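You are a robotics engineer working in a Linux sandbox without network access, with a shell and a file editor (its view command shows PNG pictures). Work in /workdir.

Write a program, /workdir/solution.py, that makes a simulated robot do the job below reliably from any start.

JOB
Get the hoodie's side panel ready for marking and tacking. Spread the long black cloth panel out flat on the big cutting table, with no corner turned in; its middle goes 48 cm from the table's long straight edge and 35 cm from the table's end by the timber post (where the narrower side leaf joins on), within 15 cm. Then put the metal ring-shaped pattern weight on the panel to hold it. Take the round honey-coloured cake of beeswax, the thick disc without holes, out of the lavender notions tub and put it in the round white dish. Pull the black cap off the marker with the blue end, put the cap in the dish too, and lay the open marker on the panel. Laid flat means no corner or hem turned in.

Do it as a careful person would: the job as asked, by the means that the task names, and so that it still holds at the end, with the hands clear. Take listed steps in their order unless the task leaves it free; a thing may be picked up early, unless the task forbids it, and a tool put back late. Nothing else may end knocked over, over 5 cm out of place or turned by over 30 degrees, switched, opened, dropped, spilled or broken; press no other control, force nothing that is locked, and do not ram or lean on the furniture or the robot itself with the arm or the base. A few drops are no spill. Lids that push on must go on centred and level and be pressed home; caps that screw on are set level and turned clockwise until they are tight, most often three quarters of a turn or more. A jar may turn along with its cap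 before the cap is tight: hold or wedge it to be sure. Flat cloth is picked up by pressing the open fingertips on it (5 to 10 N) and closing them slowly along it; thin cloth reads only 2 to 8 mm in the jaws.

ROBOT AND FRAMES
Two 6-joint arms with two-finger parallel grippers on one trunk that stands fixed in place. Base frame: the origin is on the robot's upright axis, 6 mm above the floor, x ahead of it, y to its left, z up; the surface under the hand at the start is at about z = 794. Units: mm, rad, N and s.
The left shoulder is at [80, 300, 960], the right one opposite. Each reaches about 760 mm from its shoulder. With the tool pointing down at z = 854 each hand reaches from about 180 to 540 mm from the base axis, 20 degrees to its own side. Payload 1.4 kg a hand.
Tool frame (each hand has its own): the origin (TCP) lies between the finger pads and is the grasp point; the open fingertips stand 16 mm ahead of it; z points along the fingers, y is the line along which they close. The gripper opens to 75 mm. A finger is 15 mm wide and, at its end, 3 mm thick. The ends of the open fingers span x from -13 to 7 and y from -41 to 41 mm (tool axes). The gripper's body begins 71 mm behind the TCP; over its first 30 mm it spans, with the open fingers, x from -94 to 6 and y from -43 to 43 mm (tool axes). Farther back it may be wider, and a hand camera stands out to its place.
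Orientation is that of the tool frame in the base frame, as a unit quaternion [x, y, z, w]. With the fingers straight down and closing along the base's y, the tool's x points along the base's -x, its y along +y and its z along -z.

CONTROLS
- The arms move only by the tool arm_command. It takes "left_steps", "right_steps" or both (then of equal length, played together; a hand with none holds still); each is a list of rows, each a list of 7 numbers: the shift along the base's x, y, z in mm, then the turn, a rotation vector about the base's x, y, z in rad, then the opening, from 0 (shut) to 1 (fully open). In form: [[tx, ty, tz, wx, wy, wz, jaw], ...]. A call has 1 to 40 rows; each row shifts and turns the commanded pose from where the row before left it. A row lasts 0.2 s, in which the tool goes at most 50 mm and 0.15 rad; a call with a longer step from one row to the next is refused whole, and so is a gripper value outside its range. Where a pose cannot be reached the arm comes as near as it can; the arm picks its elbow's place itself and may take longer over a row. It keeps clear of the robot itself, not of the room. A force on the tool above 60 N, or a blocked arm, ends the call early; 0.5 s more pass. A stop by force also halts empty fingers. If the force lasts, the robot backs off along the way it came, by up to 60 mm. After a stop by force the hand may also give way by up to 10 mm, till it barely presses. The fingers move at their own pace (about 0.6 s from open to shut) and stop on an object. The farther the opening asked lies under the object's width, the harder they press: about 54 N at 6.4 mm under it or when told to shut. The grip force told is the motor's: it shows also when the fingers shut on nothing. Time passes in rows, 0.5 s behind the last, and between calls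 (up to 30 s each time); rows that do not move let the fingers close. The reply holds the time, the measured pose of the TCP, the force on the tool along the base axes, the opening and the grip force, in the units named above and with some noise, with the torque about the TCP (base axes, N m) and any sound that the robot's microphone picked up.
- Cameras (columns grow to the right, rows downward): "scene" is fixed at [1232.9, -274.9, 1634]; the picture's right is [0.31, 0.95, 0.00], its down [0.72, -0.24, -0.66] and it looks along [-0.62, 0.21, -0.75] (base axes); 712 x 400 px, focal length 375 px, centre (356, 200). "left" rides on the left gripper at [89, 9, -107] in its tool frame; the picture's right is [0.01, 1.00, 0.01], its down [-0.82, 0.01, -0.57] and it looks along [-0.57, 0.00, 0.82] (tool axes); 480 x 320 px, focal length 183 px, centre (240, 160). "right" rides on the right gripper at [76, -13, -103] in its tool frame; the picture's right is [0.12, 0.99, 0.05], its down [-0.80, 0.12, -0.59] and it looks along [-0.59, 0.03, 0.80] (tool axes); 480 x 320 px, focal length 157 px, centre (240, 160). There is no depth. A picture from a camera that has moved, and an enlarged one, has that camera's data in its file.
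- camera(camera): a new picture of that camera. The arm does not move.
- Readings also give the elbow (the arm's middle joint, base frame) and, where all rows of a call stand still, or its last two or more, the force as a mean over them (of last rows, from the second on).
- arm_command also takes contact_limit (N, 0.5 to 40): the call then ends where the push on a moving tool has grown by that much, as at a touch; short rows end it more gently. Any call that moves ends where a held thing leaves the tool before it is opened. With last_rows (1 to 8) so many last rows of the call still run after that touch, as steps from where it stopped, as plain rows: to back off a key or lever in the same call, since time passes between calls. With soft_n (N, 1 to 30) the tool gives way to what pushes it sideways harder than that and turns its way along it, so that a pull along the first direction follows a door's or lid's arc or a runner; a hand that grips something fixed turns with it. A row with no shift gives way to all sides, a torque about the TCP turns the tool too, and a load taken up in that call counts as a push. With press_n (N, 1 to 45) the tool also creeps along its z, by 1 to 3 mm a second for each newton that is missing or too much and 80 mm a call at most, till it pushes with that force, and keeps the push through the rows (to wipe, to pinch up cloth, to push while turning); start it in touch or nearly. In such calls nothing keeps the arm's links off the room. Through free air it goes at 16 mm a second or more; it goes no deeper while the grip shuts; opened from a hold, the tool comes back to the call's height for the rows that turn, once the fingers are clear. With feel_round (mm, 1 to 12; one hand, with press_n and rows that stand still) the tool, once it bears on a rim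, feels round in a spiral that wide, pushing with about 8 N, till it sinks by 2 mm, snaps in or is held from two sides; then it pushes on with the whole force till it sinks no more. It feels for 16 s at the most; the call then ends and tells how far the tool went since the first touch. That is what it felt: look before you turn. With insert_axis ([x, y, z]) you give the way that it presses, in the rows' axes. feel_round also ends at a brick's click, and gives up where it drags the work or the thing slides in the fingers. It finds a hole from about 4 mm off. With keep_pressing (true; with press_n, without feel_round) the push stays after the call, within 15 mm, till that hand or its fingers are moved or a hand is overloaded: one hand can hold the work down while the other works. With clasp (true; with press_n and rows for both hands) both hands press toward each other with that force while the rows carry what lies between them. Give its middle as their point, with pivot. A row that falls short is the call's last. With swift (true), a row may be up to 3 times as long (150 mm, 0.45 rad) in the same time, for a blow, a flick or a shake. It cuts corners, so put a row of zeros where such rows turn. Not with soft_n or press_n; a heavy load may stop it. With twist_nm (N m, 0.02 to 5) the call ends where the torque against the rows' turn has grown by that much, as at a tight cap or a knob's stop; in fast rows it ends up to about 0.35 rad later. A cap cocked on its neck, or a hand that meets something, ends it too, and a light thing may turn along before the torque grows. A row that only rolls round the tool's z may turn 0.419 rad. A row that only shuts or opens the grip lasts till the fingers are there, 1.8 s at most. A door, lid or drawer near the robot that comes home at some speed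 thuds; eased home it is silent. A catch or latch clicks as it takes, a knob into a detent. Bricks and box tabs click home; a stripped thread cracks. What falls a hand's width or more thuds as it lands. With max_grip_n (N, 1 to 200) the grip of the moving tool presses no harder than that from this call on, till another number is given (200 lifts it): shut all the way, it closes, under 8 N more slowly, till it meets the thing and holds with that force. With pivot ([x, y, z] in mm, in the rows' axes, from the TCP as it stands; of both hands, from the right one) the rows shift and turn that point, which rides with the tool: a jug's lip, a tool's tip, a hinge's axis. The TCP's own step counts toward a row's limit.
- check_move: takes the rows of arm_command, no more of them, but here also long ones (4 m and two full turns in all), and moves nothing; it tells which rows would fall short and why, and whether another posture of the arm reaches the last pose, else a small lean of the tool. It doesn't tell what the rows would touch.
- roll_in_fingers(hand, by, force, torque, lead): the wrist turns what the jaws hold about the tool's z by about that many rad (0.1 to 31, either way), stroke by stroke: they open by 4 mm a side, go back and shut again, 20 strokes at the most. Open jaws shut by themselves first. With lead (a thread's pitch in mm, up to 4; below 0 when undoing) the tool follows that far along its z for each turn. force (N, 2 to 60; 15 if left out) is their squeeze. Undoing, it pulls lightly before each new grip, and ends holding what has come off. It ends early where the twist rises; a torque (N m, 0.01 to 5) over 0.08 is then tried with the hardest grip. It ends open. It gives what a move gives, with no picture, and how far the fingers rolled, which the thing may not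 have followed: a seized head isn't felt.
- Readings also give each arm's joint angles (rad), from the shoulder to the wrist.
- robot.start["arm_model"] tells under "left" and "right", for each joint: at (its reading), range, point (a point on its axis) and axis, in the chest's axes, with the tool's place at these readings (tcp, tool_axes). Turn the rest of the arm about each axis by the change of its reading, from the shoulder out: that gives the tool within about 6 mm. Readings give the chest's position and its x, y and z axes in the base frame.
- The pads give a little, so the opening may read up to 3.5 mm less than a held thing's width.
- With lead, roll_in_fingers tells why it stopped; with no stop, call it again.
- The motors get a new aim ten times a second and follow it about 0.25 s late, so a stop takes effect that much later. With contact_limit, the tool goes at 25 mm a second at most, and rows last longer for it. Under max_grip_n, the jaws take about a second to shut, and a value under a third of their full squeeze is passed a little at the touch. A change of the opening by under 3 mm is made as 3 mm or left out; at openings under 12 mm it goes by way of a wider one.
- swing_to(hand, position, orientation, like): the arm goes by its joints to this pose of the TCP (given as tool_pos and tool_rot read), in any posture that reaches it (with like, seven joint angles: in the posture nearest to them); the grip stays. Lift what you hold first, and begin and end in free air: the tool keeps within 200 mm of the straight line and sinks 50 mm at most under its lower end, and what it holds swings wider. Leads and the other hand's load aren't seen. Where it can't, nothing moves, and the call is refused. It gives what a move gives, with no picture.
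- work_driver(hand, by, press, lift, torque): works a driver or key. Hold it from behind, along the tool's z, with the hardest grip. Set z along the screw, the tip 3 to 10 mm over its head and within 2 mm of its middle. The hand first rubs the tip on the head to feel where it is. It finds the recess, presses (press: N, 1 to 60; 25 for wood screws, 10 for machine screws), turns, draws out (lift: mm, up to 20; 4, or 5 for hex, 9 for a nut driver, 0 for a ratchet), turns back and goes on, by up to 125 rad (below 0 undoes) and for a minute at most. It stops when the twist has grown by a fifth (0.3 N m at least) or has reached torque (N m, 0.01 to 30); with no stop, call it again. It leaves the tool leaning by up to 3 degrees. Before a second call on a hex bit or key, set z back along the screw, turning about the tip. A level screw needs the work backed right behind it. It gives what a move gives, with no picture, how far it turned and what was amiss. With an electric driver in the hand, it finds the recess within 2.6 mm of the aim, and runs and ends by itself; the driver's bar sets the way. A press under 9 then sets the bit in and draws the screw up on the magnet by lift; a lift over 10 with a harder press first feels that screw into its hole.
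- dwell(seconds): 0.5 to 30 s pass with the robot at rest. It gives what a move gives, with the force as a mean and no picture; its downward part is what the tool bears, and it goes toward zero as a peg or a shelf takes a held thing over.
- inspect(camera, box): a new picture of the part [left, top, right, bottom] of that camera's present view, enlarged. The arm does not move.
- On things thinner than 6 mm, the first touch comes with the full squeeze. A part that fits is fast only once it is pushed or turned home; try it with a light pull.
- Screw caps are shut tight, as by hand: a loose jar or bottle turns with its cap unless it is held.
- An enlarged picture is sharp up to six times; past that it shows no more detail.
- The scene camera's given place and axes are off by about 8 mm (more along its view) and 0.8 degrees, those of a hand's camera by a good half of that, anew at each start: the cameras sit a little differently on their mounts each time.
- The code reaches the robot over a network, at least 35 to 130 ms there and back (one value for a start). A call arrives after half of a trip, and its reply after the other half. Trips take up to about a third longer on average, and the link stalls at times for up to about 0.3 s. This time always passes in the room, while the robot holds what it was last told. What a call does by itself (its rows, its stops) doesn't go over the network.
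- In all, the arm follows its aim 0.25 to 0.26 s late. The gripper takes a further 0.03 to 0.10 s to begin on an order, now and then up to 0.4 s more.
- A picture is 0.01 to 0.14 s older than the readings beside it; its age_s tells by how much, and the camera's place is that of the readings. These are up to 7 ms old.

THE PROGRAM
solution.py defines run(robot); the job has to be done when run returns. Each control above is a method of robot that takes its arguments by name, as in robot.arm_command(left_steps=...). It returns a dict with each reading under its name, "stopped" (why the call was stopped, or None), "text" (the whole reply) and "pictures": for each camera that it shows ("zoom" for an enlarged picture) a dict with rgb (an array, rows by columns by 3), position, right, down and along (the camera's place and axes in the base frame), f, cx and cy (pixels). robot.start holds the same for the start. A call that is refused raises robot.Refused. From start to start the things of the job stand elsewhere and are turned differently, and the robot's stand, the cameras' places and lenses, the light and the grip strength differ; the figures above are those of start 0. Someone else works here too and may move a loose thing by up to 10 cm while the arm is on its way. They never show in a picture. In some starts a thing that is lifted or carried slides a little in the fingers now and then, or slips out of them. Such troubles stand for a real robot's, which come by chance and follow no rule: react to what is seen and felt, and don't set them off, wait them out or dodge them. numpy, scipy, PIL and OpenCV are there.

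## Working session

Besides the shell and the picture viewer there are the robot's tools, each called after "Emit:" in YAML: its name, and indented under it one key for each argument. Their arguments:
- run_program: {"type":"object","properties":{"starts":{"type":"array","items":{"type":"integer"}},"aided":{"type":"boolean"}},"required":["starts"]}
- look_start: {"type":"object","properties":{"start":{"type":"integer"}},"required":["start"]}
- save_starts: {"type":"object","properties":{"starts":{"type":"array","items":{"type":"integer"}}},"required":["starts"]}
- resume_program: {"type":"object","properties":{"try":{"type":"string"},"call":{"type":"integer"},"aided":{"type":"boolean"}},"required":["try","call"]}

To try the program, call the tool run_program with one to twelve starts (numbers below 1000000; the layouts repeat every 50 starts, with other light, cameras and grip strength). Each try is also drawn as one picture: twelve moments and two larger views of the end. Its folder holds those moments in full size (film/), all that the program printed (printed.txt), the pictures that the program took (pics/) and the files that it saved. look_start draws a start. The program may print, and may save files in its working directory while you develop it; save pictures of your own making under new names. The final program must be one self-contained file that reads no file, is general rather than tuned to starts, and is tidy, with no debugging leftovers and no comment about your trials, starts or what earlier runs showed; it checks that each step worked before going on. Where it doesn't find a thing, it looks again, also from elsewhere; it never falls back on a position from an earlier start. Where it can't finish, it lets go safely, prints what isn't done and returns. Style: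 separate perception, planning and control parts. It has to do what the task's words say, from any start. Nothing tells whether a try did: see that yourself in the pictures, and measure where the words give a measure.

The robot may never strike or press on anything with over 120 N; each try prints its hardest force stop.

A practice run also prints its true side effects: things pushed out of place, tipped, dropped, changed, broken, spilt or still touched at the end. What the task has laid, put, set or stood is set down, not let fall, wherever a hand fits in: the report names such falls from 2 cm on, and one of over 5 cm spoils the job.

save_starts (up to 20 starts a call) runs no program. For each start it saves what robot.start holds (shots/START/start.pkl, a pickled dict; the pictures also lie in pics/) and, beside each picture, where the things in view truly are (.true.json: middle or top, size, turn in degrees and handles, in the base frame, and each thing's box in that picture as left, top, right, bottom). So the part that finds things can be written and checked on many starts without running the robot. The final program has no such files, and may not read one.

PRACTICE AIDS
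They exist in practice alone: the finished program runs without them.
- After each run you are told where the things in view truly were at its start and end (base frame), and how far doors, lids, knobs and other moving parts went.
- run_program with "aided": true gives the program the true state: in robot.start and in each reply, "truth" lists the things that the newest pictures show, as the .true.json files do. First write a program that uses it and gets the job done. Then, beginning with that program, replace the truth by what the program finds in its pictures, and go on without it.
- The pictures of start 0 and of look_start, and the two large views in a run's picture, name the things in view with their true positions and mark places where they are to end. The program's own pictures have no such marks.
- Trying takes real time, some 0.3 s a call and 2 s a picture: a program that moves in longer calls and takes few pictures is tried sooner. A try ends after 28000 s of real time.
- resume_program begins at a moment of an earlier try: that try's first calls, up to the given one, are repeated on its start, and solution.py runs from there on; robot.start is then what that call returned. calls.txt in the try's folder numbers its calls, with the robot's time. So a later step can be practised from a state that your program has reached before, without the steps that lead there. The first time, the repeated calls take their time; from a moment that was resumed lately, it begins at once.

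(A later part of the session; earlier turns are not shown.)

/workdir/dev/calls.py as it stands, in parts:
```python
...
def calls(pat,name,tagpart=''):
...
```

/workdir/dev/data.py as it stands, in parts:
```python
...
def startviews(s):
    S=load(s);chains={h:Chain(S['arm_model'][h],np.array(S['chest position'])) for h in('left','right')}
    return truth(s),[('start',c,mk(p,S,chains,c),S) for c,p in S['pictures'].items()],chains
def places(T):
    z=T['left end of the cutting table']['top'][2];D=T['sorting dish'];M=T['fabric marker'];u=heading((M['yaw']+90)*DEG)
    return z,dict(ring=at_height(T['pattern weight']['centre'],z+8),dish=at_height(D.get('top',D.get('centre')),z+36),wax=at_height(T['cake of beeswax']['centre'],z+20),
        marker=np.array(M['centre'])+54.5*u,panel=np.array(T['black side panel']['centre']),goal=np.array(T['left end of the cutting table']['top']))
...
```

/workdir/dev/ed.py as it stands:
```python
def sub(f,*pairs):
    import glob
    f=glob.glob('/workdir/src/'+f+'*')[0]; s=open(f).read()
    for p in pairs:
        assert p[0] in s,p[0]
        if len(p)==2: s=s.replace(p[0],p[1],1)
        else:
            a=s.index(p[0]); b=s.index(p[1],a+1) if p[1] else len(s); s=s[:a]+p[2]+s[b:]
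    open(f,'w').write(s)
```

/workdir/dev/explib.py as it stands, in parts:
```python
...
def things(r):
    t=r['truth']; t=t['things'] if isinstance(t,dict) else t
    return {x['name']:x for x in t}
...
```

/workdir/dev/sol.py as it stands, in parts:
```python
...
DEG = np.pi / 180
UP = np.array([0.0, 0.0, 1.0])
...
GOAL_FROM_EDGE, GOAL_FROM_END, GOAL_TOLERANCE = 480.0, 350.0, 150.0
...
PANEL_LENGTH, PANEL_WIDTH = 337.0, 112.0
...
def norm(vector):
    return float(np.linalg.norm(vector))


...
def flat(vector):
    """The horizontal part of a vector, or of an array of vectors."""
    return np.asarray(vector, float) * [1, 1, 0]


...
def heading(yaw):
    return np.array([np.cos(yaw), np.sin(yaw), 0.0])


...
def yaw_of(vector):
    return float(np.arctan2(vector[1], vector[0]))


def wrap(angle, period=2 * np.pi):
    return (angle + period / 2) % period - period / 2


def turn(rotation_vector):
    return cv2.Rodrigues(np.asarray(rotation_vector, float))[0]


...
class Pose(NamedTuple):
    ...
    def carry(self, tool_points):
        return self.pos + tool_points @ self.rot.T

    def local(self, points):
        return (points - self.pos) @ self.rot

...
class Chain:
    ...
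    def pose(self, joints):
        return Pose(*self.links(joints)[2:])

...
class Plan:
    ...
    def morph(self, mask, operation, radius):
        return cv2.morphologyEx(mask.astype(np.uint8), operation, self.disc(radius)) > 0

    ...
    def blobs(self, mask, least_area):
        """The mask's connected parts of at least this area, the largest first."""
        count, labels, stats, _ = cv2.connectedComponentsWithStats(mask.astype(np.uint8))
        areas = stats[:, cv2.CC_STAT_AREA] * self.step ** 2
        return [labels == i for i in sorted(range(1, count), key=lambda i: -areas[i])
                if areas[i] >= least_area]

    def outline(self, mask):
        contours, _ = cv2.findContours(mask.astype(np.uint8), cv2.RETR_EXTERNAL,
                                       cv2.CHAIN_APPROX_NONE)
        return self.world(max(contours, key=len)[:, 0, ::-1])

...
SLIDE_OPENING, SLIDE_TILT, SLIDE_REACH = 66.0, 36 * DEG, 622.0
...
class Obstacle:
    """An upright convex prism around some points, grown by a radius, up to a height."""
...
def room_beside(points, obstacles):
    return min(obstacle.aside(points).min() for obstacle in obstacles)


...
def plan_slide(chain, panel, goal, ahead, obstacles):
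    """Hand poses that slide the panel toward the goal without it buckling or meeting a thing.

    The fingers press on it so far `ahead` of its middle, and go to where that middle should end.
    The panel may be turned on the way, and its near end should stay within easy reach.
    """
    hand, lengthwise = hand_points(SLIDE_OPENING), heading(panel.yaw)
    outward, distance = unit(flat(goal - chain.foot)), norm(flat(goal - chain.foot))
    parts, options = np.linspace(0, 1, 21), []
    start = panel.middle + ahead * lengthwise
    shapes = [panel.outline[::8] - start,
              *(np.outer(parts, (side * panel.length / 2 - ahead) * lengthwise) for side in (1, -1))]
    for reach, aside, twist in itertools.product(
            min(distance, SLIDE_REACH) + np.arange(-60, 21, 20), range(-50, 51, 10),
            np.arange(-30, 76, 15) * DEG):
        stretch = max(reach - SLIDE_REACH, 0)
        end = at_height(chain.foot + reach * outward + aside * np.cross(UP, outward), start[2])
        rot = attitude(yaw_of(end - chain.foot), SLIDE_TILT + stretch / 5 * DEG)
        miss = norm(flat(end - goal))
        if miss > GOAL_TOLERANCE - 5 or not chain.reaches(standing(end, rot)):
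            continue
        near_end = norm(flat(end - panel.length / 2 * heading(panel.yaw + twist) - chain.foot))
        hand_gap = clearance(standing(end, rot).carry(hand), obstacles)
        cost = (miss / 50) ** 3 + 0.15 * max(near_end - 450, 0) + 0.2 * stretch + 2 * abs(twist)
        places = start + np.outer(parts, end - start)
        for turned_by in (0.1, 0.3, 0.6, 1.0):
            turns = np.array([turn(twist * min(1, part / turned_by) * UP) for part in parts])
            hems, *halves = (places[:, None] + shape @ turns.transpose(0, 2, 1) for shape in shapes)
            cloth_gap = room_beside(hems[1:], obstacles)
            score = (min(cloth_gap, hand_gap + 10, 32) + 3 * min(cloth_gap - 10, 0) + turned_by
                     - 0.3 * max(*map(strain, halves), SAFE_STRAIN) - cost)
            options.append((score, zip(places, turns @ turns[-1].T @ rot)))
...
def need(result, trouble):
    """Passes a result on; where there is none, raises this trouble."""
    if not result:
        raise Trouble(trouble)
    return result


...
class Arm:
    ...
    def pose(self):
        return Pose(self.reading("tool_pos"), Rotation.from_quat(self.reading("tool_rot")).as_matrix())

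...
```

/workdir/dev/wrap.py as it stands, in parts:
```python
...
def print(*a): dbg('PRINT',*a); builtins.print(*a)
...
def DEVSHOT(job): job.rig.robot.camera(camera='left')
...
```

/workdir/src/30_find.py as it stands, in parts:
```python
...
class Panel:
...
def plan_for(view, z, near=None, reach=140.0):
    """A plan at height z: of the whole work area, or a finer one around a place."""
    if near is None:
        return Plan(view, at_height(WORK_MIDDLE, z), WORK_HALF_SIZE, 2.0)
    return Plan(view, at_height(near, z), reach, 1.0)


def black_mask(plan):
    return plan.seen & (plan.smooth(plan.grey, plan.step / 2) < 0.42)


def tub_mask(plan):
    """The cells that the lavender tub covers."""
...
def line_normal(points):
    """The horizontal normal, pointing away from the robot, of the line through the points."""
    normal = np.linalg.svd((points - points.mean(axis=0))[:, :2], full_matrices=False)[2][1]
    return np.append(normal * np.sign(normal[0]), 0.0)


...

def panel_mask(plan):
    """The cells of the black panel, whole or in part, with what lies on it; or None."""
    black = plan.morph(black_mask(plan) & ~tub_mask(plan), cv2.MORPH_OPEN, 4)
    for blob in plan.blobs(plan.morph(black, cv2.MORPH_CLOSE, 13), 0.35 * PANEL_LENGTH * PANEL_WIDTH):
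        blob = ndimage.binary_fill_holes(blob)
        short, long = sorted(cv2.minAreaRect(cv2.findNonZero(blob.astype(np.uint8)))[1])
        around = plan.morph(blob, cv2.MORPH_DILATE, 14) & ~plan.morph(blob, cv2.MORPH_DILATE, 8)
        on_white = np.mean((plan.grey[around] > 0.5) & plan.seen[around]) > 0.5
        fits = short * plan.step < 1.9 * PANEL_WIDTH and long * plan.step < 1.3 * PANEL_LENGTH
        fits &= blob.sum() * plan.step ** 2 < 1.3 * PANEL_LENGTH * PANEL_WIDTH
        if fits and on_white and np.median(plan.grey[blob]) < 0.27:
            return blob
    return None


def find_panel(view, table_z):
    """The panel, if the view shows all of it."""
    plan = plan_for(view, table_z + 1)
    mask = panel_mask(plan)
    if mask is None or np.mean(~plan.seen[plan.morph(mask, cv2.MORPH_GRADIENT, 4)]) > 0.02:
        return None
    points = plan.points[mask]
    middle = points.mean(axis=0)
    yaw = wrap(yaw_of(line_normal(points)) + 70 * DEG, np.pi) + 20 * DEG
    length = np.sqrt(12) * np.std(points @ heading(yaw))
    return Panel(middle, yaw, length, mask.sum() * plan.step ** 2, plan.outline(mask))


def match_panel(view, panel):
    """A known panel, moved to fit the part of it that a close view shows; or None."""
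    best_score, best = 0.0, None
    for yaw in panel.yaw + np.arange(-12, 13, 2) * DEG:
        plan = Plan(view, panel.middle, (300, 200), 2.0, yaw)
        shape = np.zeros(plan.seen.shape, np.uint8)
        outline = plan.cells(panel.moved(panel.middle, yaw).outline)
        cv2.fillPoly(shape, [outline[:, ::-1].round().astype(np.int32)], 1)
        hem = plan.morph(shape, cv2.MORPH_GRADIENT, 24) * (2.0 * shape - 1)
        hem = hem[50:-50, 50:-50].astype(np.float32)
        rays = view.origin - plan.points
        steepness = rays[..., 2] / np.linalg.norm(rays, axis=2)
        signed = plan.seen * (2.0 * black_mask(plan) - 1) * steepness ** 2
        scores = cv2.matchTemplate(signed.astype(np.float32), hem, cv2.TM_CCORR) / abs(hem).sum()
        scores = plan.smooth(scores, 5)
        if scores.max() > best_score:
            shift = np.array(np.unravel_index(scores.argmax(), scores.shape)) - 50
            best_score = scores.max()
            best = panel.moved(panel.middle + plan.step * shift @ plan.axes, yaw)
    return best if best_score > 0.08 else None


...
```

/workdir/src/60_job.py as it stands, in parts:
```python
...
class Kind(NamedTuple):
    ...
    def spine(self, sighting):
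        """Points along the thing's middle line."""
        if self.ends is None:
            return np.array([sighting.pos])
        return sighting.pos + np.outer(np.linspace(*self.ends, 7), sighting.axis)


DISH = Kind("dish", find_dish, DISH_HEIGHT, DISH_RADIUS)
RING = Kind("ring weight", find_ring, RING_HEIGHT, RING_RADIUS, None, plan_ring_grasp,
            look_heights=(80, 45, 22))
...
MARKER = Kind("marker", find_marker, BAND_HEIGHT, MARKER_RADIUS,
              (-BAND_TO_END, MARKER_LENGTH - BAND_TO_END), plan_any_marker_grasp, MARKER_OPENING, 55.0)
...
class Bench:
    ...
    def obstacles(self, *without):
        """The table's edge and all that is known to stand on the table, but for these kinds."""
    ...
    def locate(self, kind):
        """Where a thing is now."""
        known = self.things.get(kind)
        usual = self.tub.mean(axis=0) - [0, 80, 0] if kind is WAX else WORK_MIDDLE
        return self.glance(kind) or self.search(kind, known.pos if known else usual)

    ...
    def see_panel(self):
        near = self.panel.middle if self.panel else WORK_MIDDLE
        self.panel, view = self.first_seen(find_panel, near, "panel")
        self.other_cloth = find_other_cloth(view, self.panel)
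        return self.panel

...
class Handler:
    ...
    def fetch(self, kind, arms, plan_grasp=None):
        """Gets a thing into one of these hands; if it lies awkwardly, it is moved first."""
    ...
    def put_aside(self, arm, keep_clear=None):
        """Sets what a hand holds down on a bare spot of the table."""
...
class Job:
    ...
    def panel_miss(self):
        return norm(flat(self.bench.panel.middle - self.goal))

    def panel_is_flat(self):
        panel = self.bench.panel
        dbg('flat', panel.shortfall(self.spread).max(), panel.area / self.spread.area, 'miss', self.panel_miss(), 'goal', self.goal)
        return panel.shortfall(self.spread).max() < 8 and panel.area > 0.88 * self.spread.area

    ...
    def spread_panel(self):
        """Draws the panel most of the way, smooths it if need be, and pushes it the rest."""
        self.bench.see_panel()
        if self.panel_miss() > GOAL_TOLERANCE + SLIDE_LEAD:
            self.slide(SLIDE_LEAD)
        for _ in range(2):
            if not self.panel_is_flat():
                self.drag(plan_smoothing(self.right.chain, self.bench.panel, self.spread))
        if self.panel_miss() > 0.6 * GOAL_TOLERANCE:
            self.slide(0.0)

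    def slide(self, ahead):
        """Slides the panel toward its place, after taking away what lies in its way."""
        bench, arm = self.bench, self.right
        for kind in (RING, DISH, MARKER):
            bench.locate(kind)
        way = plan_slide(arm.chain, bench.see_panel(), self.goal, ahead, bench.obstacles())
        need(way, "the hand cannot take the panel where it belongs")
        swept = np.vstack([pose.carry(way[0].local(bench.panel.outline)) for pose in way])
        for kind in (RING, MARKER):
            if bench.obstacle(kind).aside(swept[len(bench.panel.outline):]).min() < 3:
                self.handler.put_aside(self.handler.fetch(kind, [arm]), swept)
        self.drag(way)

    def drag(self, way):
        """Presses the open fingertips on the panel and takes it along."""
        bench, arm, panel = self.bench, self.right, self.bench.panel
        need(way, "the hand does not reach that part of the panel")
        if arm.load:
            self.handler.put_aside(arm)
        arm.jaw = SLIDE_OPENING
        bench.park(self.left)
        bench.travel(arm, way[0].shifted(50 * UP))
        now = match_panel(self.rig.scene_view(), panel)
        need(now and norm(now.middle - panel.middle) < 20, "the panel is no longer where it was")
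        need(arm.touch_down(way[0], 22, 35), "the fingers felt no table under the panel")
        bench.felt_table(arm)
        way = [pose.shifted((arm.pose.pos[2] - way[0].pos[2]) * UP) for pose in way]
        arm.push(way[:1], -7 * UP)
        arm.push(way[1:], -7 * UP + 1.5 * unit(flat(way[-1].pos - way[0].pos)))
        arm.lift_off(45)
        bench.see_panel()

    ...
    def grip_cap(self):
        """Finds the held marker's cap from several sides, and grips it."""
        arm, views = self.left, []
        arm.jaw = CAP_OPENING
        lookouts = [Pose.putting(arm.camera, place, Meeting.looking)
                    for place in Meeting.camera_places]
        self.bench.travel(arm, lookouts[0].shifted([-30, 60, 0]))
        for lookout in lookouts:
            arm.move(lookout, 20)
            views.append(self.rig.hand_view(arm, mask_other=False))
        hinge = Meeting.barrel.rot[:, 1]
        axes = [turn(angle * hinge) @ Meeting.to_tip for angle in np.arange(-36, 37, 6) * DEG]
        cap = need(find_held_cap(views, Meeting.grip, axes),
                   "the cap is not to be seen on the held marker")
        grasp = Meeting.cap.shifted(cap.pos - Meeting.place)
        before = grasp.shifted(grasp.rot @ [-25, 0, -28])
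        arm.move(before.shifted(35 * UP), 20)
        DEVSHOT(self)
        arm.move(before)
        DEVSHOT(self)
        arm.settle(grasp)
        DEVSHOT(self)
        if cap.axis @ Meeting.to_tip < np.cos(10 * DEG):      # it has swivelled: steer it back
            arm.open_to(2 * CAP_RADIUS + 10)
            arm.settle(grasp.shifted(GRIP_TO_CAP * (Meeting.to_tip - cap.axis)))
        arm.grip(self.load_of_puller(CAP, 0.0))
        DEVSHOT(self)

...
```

View /workdir/view/a.png

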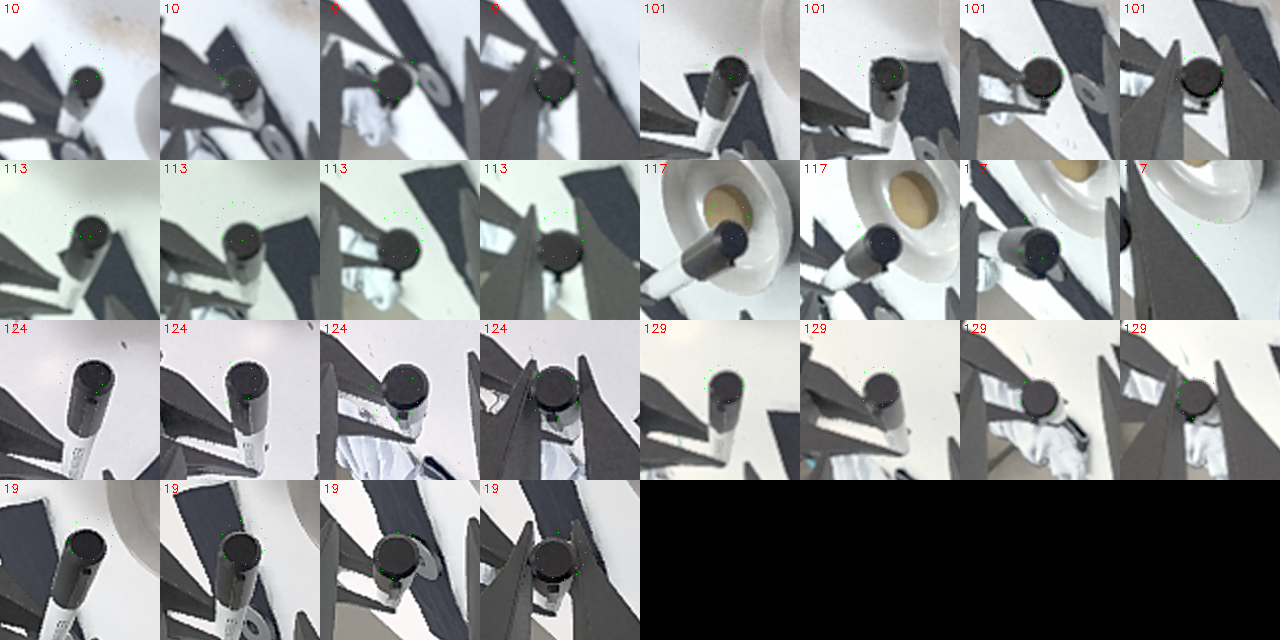

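```bash
cd /workdir && cat > /tmp/e.py <<'E'
import sys; sys.path.insert(0,'dev')
from ed import sub
sub('30',('def panel_mask','def match_panel','''def find_panel(view, table_z):
    """The black panel with what lies on it, if the view shows all of it on the white table."""
    plan = plan_for(view, table_z + 1)
    black = plan.morph(black_mask(plan) & ~tub_mask(plan), cv2.MORPH_OPEN, 4)
    nominal, inside = PANEL_LENGTH * PANEL_WIDTH, ndimage.binary_erosion(plan.seen, iterations=2)
    for closing in (13, 0):               # over a thing that lies across it, or apart from others
        for blob in plan.blobs(plan.morph(black, cv2.MORPH_CLOSE, closing), 0.55 * nominal):
            blob = plan.morph(ndimage.binary_fill_holes(blob), cv2.MORPH_OPEN, 10)
            if not 0.55 < blob.sum() * plan.step ** 2 / nominal < 1.3:
                continue
            points, around = plan.points[blob], plan.morph(blob, cv2.MORPH_DILATE, 14) & ~blob
            yaw = wrap(yaw_of(line_normal(points)) + 70 * DEG, np.pi) + 20 * DEG
            length, width = np.sqrt(12) * np.std(points @ turn(yaw * UP)[:, :2], axis=0)
            whole = np.mean(inside[plan.morph(blob, cv2.MORPH_GRADIENT, 2)]) > 0.98
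            if (whole and np.mean(plan.grey[around] > 0.45) > 0.6 and np.median(plan.grey[blob]) < 0.3
                    and width < 1.5 * PANEL_WIDTH and length < 1.3 * PANEL_LENGTH):
                return Panel(points.mean(axis=0), yaw, length, len(points) * plan.step ** 2,
                             plan.outline(blob))
    return None


'''))
sub('40',('''    The fingers press on it so far `ahead` of its middle, and go to where that middle should end.
    The panel may be turned on the way, and its near end should stay within easy reach.
''','''    The fingers press on it so far `ahead` of its middle. It may be turned on the way, and its
    near end should stay within easy reach.
'''),
('min(distance, SLIDE_REACH) + np.arange(-60, 21, 20), range(-50, 51, 10)','min(distance + ahead, SLIDE_REACH) + np.arange(-60, 21, 20), range(-60, 61, 12)'),
('''        miss = norm(flat(end - goal))
        if miss > GOAL_TOLERANCE - 5 or''','''        middle = end - ahead * heading(panel.yaw + twist)
        miss = norm(flat(middle - goal))
        if miss > GOAL_TOLERANCE - 5 + ahead or'''),
('norm(flat(end - panel.length','norm(flat(middle - panel.length'),
('max(near_end - 450, 0)','max(near_end - 400, 0)'))
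sub('60',
('''    def panel_is_flat(self):
        panel = self.bench.panel
''','''    def things_within(self, outlines):
        """The kinds of things that were last seen within any of these outlines, or touching."""
        areas = [Obstacle(outline) for outline in outlines]
        return [kind for kind, thing in self.bench.things.items()
                if kind is not DISH and room_beside(kind.spine(thing), areas) < kind.radius + 3]

    def panel_is_flat(self):
        """Whether its hem reaches as far as it should; things that lie on it may hide a corner."""
        panel = self.bench.panel
        slack = 30 if self.things_within([panel.outline]) else 8
'''),
('.max() < 8 and panel.area > 0.88','.max() < slack and panel.area > 0.85'),
('if self.panel_miss() > 0.6 * GOAL_TOLERANCE:','if self.panel_miss() > GOAL_TOLERANCE - 40:'),
('''    def slide(self, ahead):''','''        arm.jaw = SLIDE''','''    def slide(self, ahead):
        bench = self.bench
        for kind in (RING, DISH, MARKER):
            bench.locate(kind)
        self.drag(plan_slide(self.right.chain, bench.see_panel(), self.goal, ahead, bench.obstacles()))

    def drag(self, way):
        """Clears the panel's way, presses the open fingertips on it and takes it along."""
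        bench, arm, panel = self.bench, self.right, self.bench.panel
        need(way, "the hand cannot take the panel where it belongs")
        hems = [pose.carry(way[0].local(panel.outline)) for pose in way]
        if arm.load:
            self.handler.put_aside(arm, np.vstack(hems))
        for kind in self.things_within(hems):
            self.handler.put_aside(self.handler.fetch(kind, [arm]), np.vstack(hems))
'''))
s=open('src/60_job.py').read().replace('        DEVSHOT(self)\n',''); open('src/60_job.py','w').write(s)
E
python3 /tmp/e.py && ./build.sh dev/none.py && cat > dev/t_panel.py <<'E'
from calls import *
from data import *
errs=[]
for s in range(40):
    T,V,ch=startviews(s); z,P=places(T); v=[x[2] for x in V if x[1]=='scene'][0]; p=find_panel(v,z)
    errs.append(p and round(norm(p.middle-P['panel'])))
print(errs); o={}
for l,v,a,T,e in list(calls('01[78]*','find_panel'))+list(calls('02*','find_panel')):
    p=find_panel(v,*a); k=l.split(':')[0]; r=(('h' if 'hand' in e[0] else '')+(f"{norm(flat(p.middle-T['black side panel']['centre'])):.0f}" if p else '-'))
    if r not in o.setdefault(k,[]): o[k].append(r)
for k in o: print(k,*o[k],end=' | ')
E
cd dev; python3 t_panel.py; python3 t_plan.py 1 5 13 17 24 34
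```

```text
[15, 11, 12, None, 41, 10, 22, 21, 21, 5, 7, 25, 18, 32, None, 28, 14, 13, 13, 26, None, None, None, 8, None, None, 13, 23, 25, 13, None, None, None, 29, 35, None, 11, 19, None, 7]
017/10 2 9 10 | 017/22 23 5 10 11 | 017/24 30 11 6 7 | 017/3 22 4 9 8 | 018/10 2 6 8 | 018/101 21 17 | 018/113 10 4 5 | 018/117 34 4 11 | 018/125 28 9 15 | 018/129 13 14 5 2 4 | 018/131 15 8 7 | 018/135 24 3 10 | 021/10 2 8 9 10 | 021/101 21 17 19 20 | 021/113 10 4 3 | 021/117 34 4 10 11 | 021/124 38 12 4 2 | 021/129 13 9 3 2 1 | 021/19 26 13 17 16 | 021/25 13 h- | 1 2.4s ahead 45 twist 30 dir 56 strain 186 52 gap 36 miss 70 dist 650 | ring [ 270. -174.] (10, -30, 28)
5 2.1s ahead 45 twist 30 dir 53 strain 188 -4 gap 35 miss 78 dist 653 | ring [ 316. -161.] (34, 10, 24)
13 2.1s ahead 45 twist 30 dir 56 strain 186 46 gap 25 miss 65 dist 644 | ring [ 280. -150.] (34, 31, 0)
17 2.5s ahead 45 twist 60 dir 61 strain 190 197 gap 32 miss 63 dist 682 | ring [ 472. -423.] (34, -10, 25)
24 1.7s ahead 45 twist 60 dir 69 strain 189 65 gap 27 miss 130 dist 742 | ring [ 494. -192.] (34, 10, 24)
34 2.8s ahead 45 twist 30 dir 45 strain 186 -65 gap 33 miss 66 dist 618 | ring [ 420. -349.] (34, 10, 24)
```

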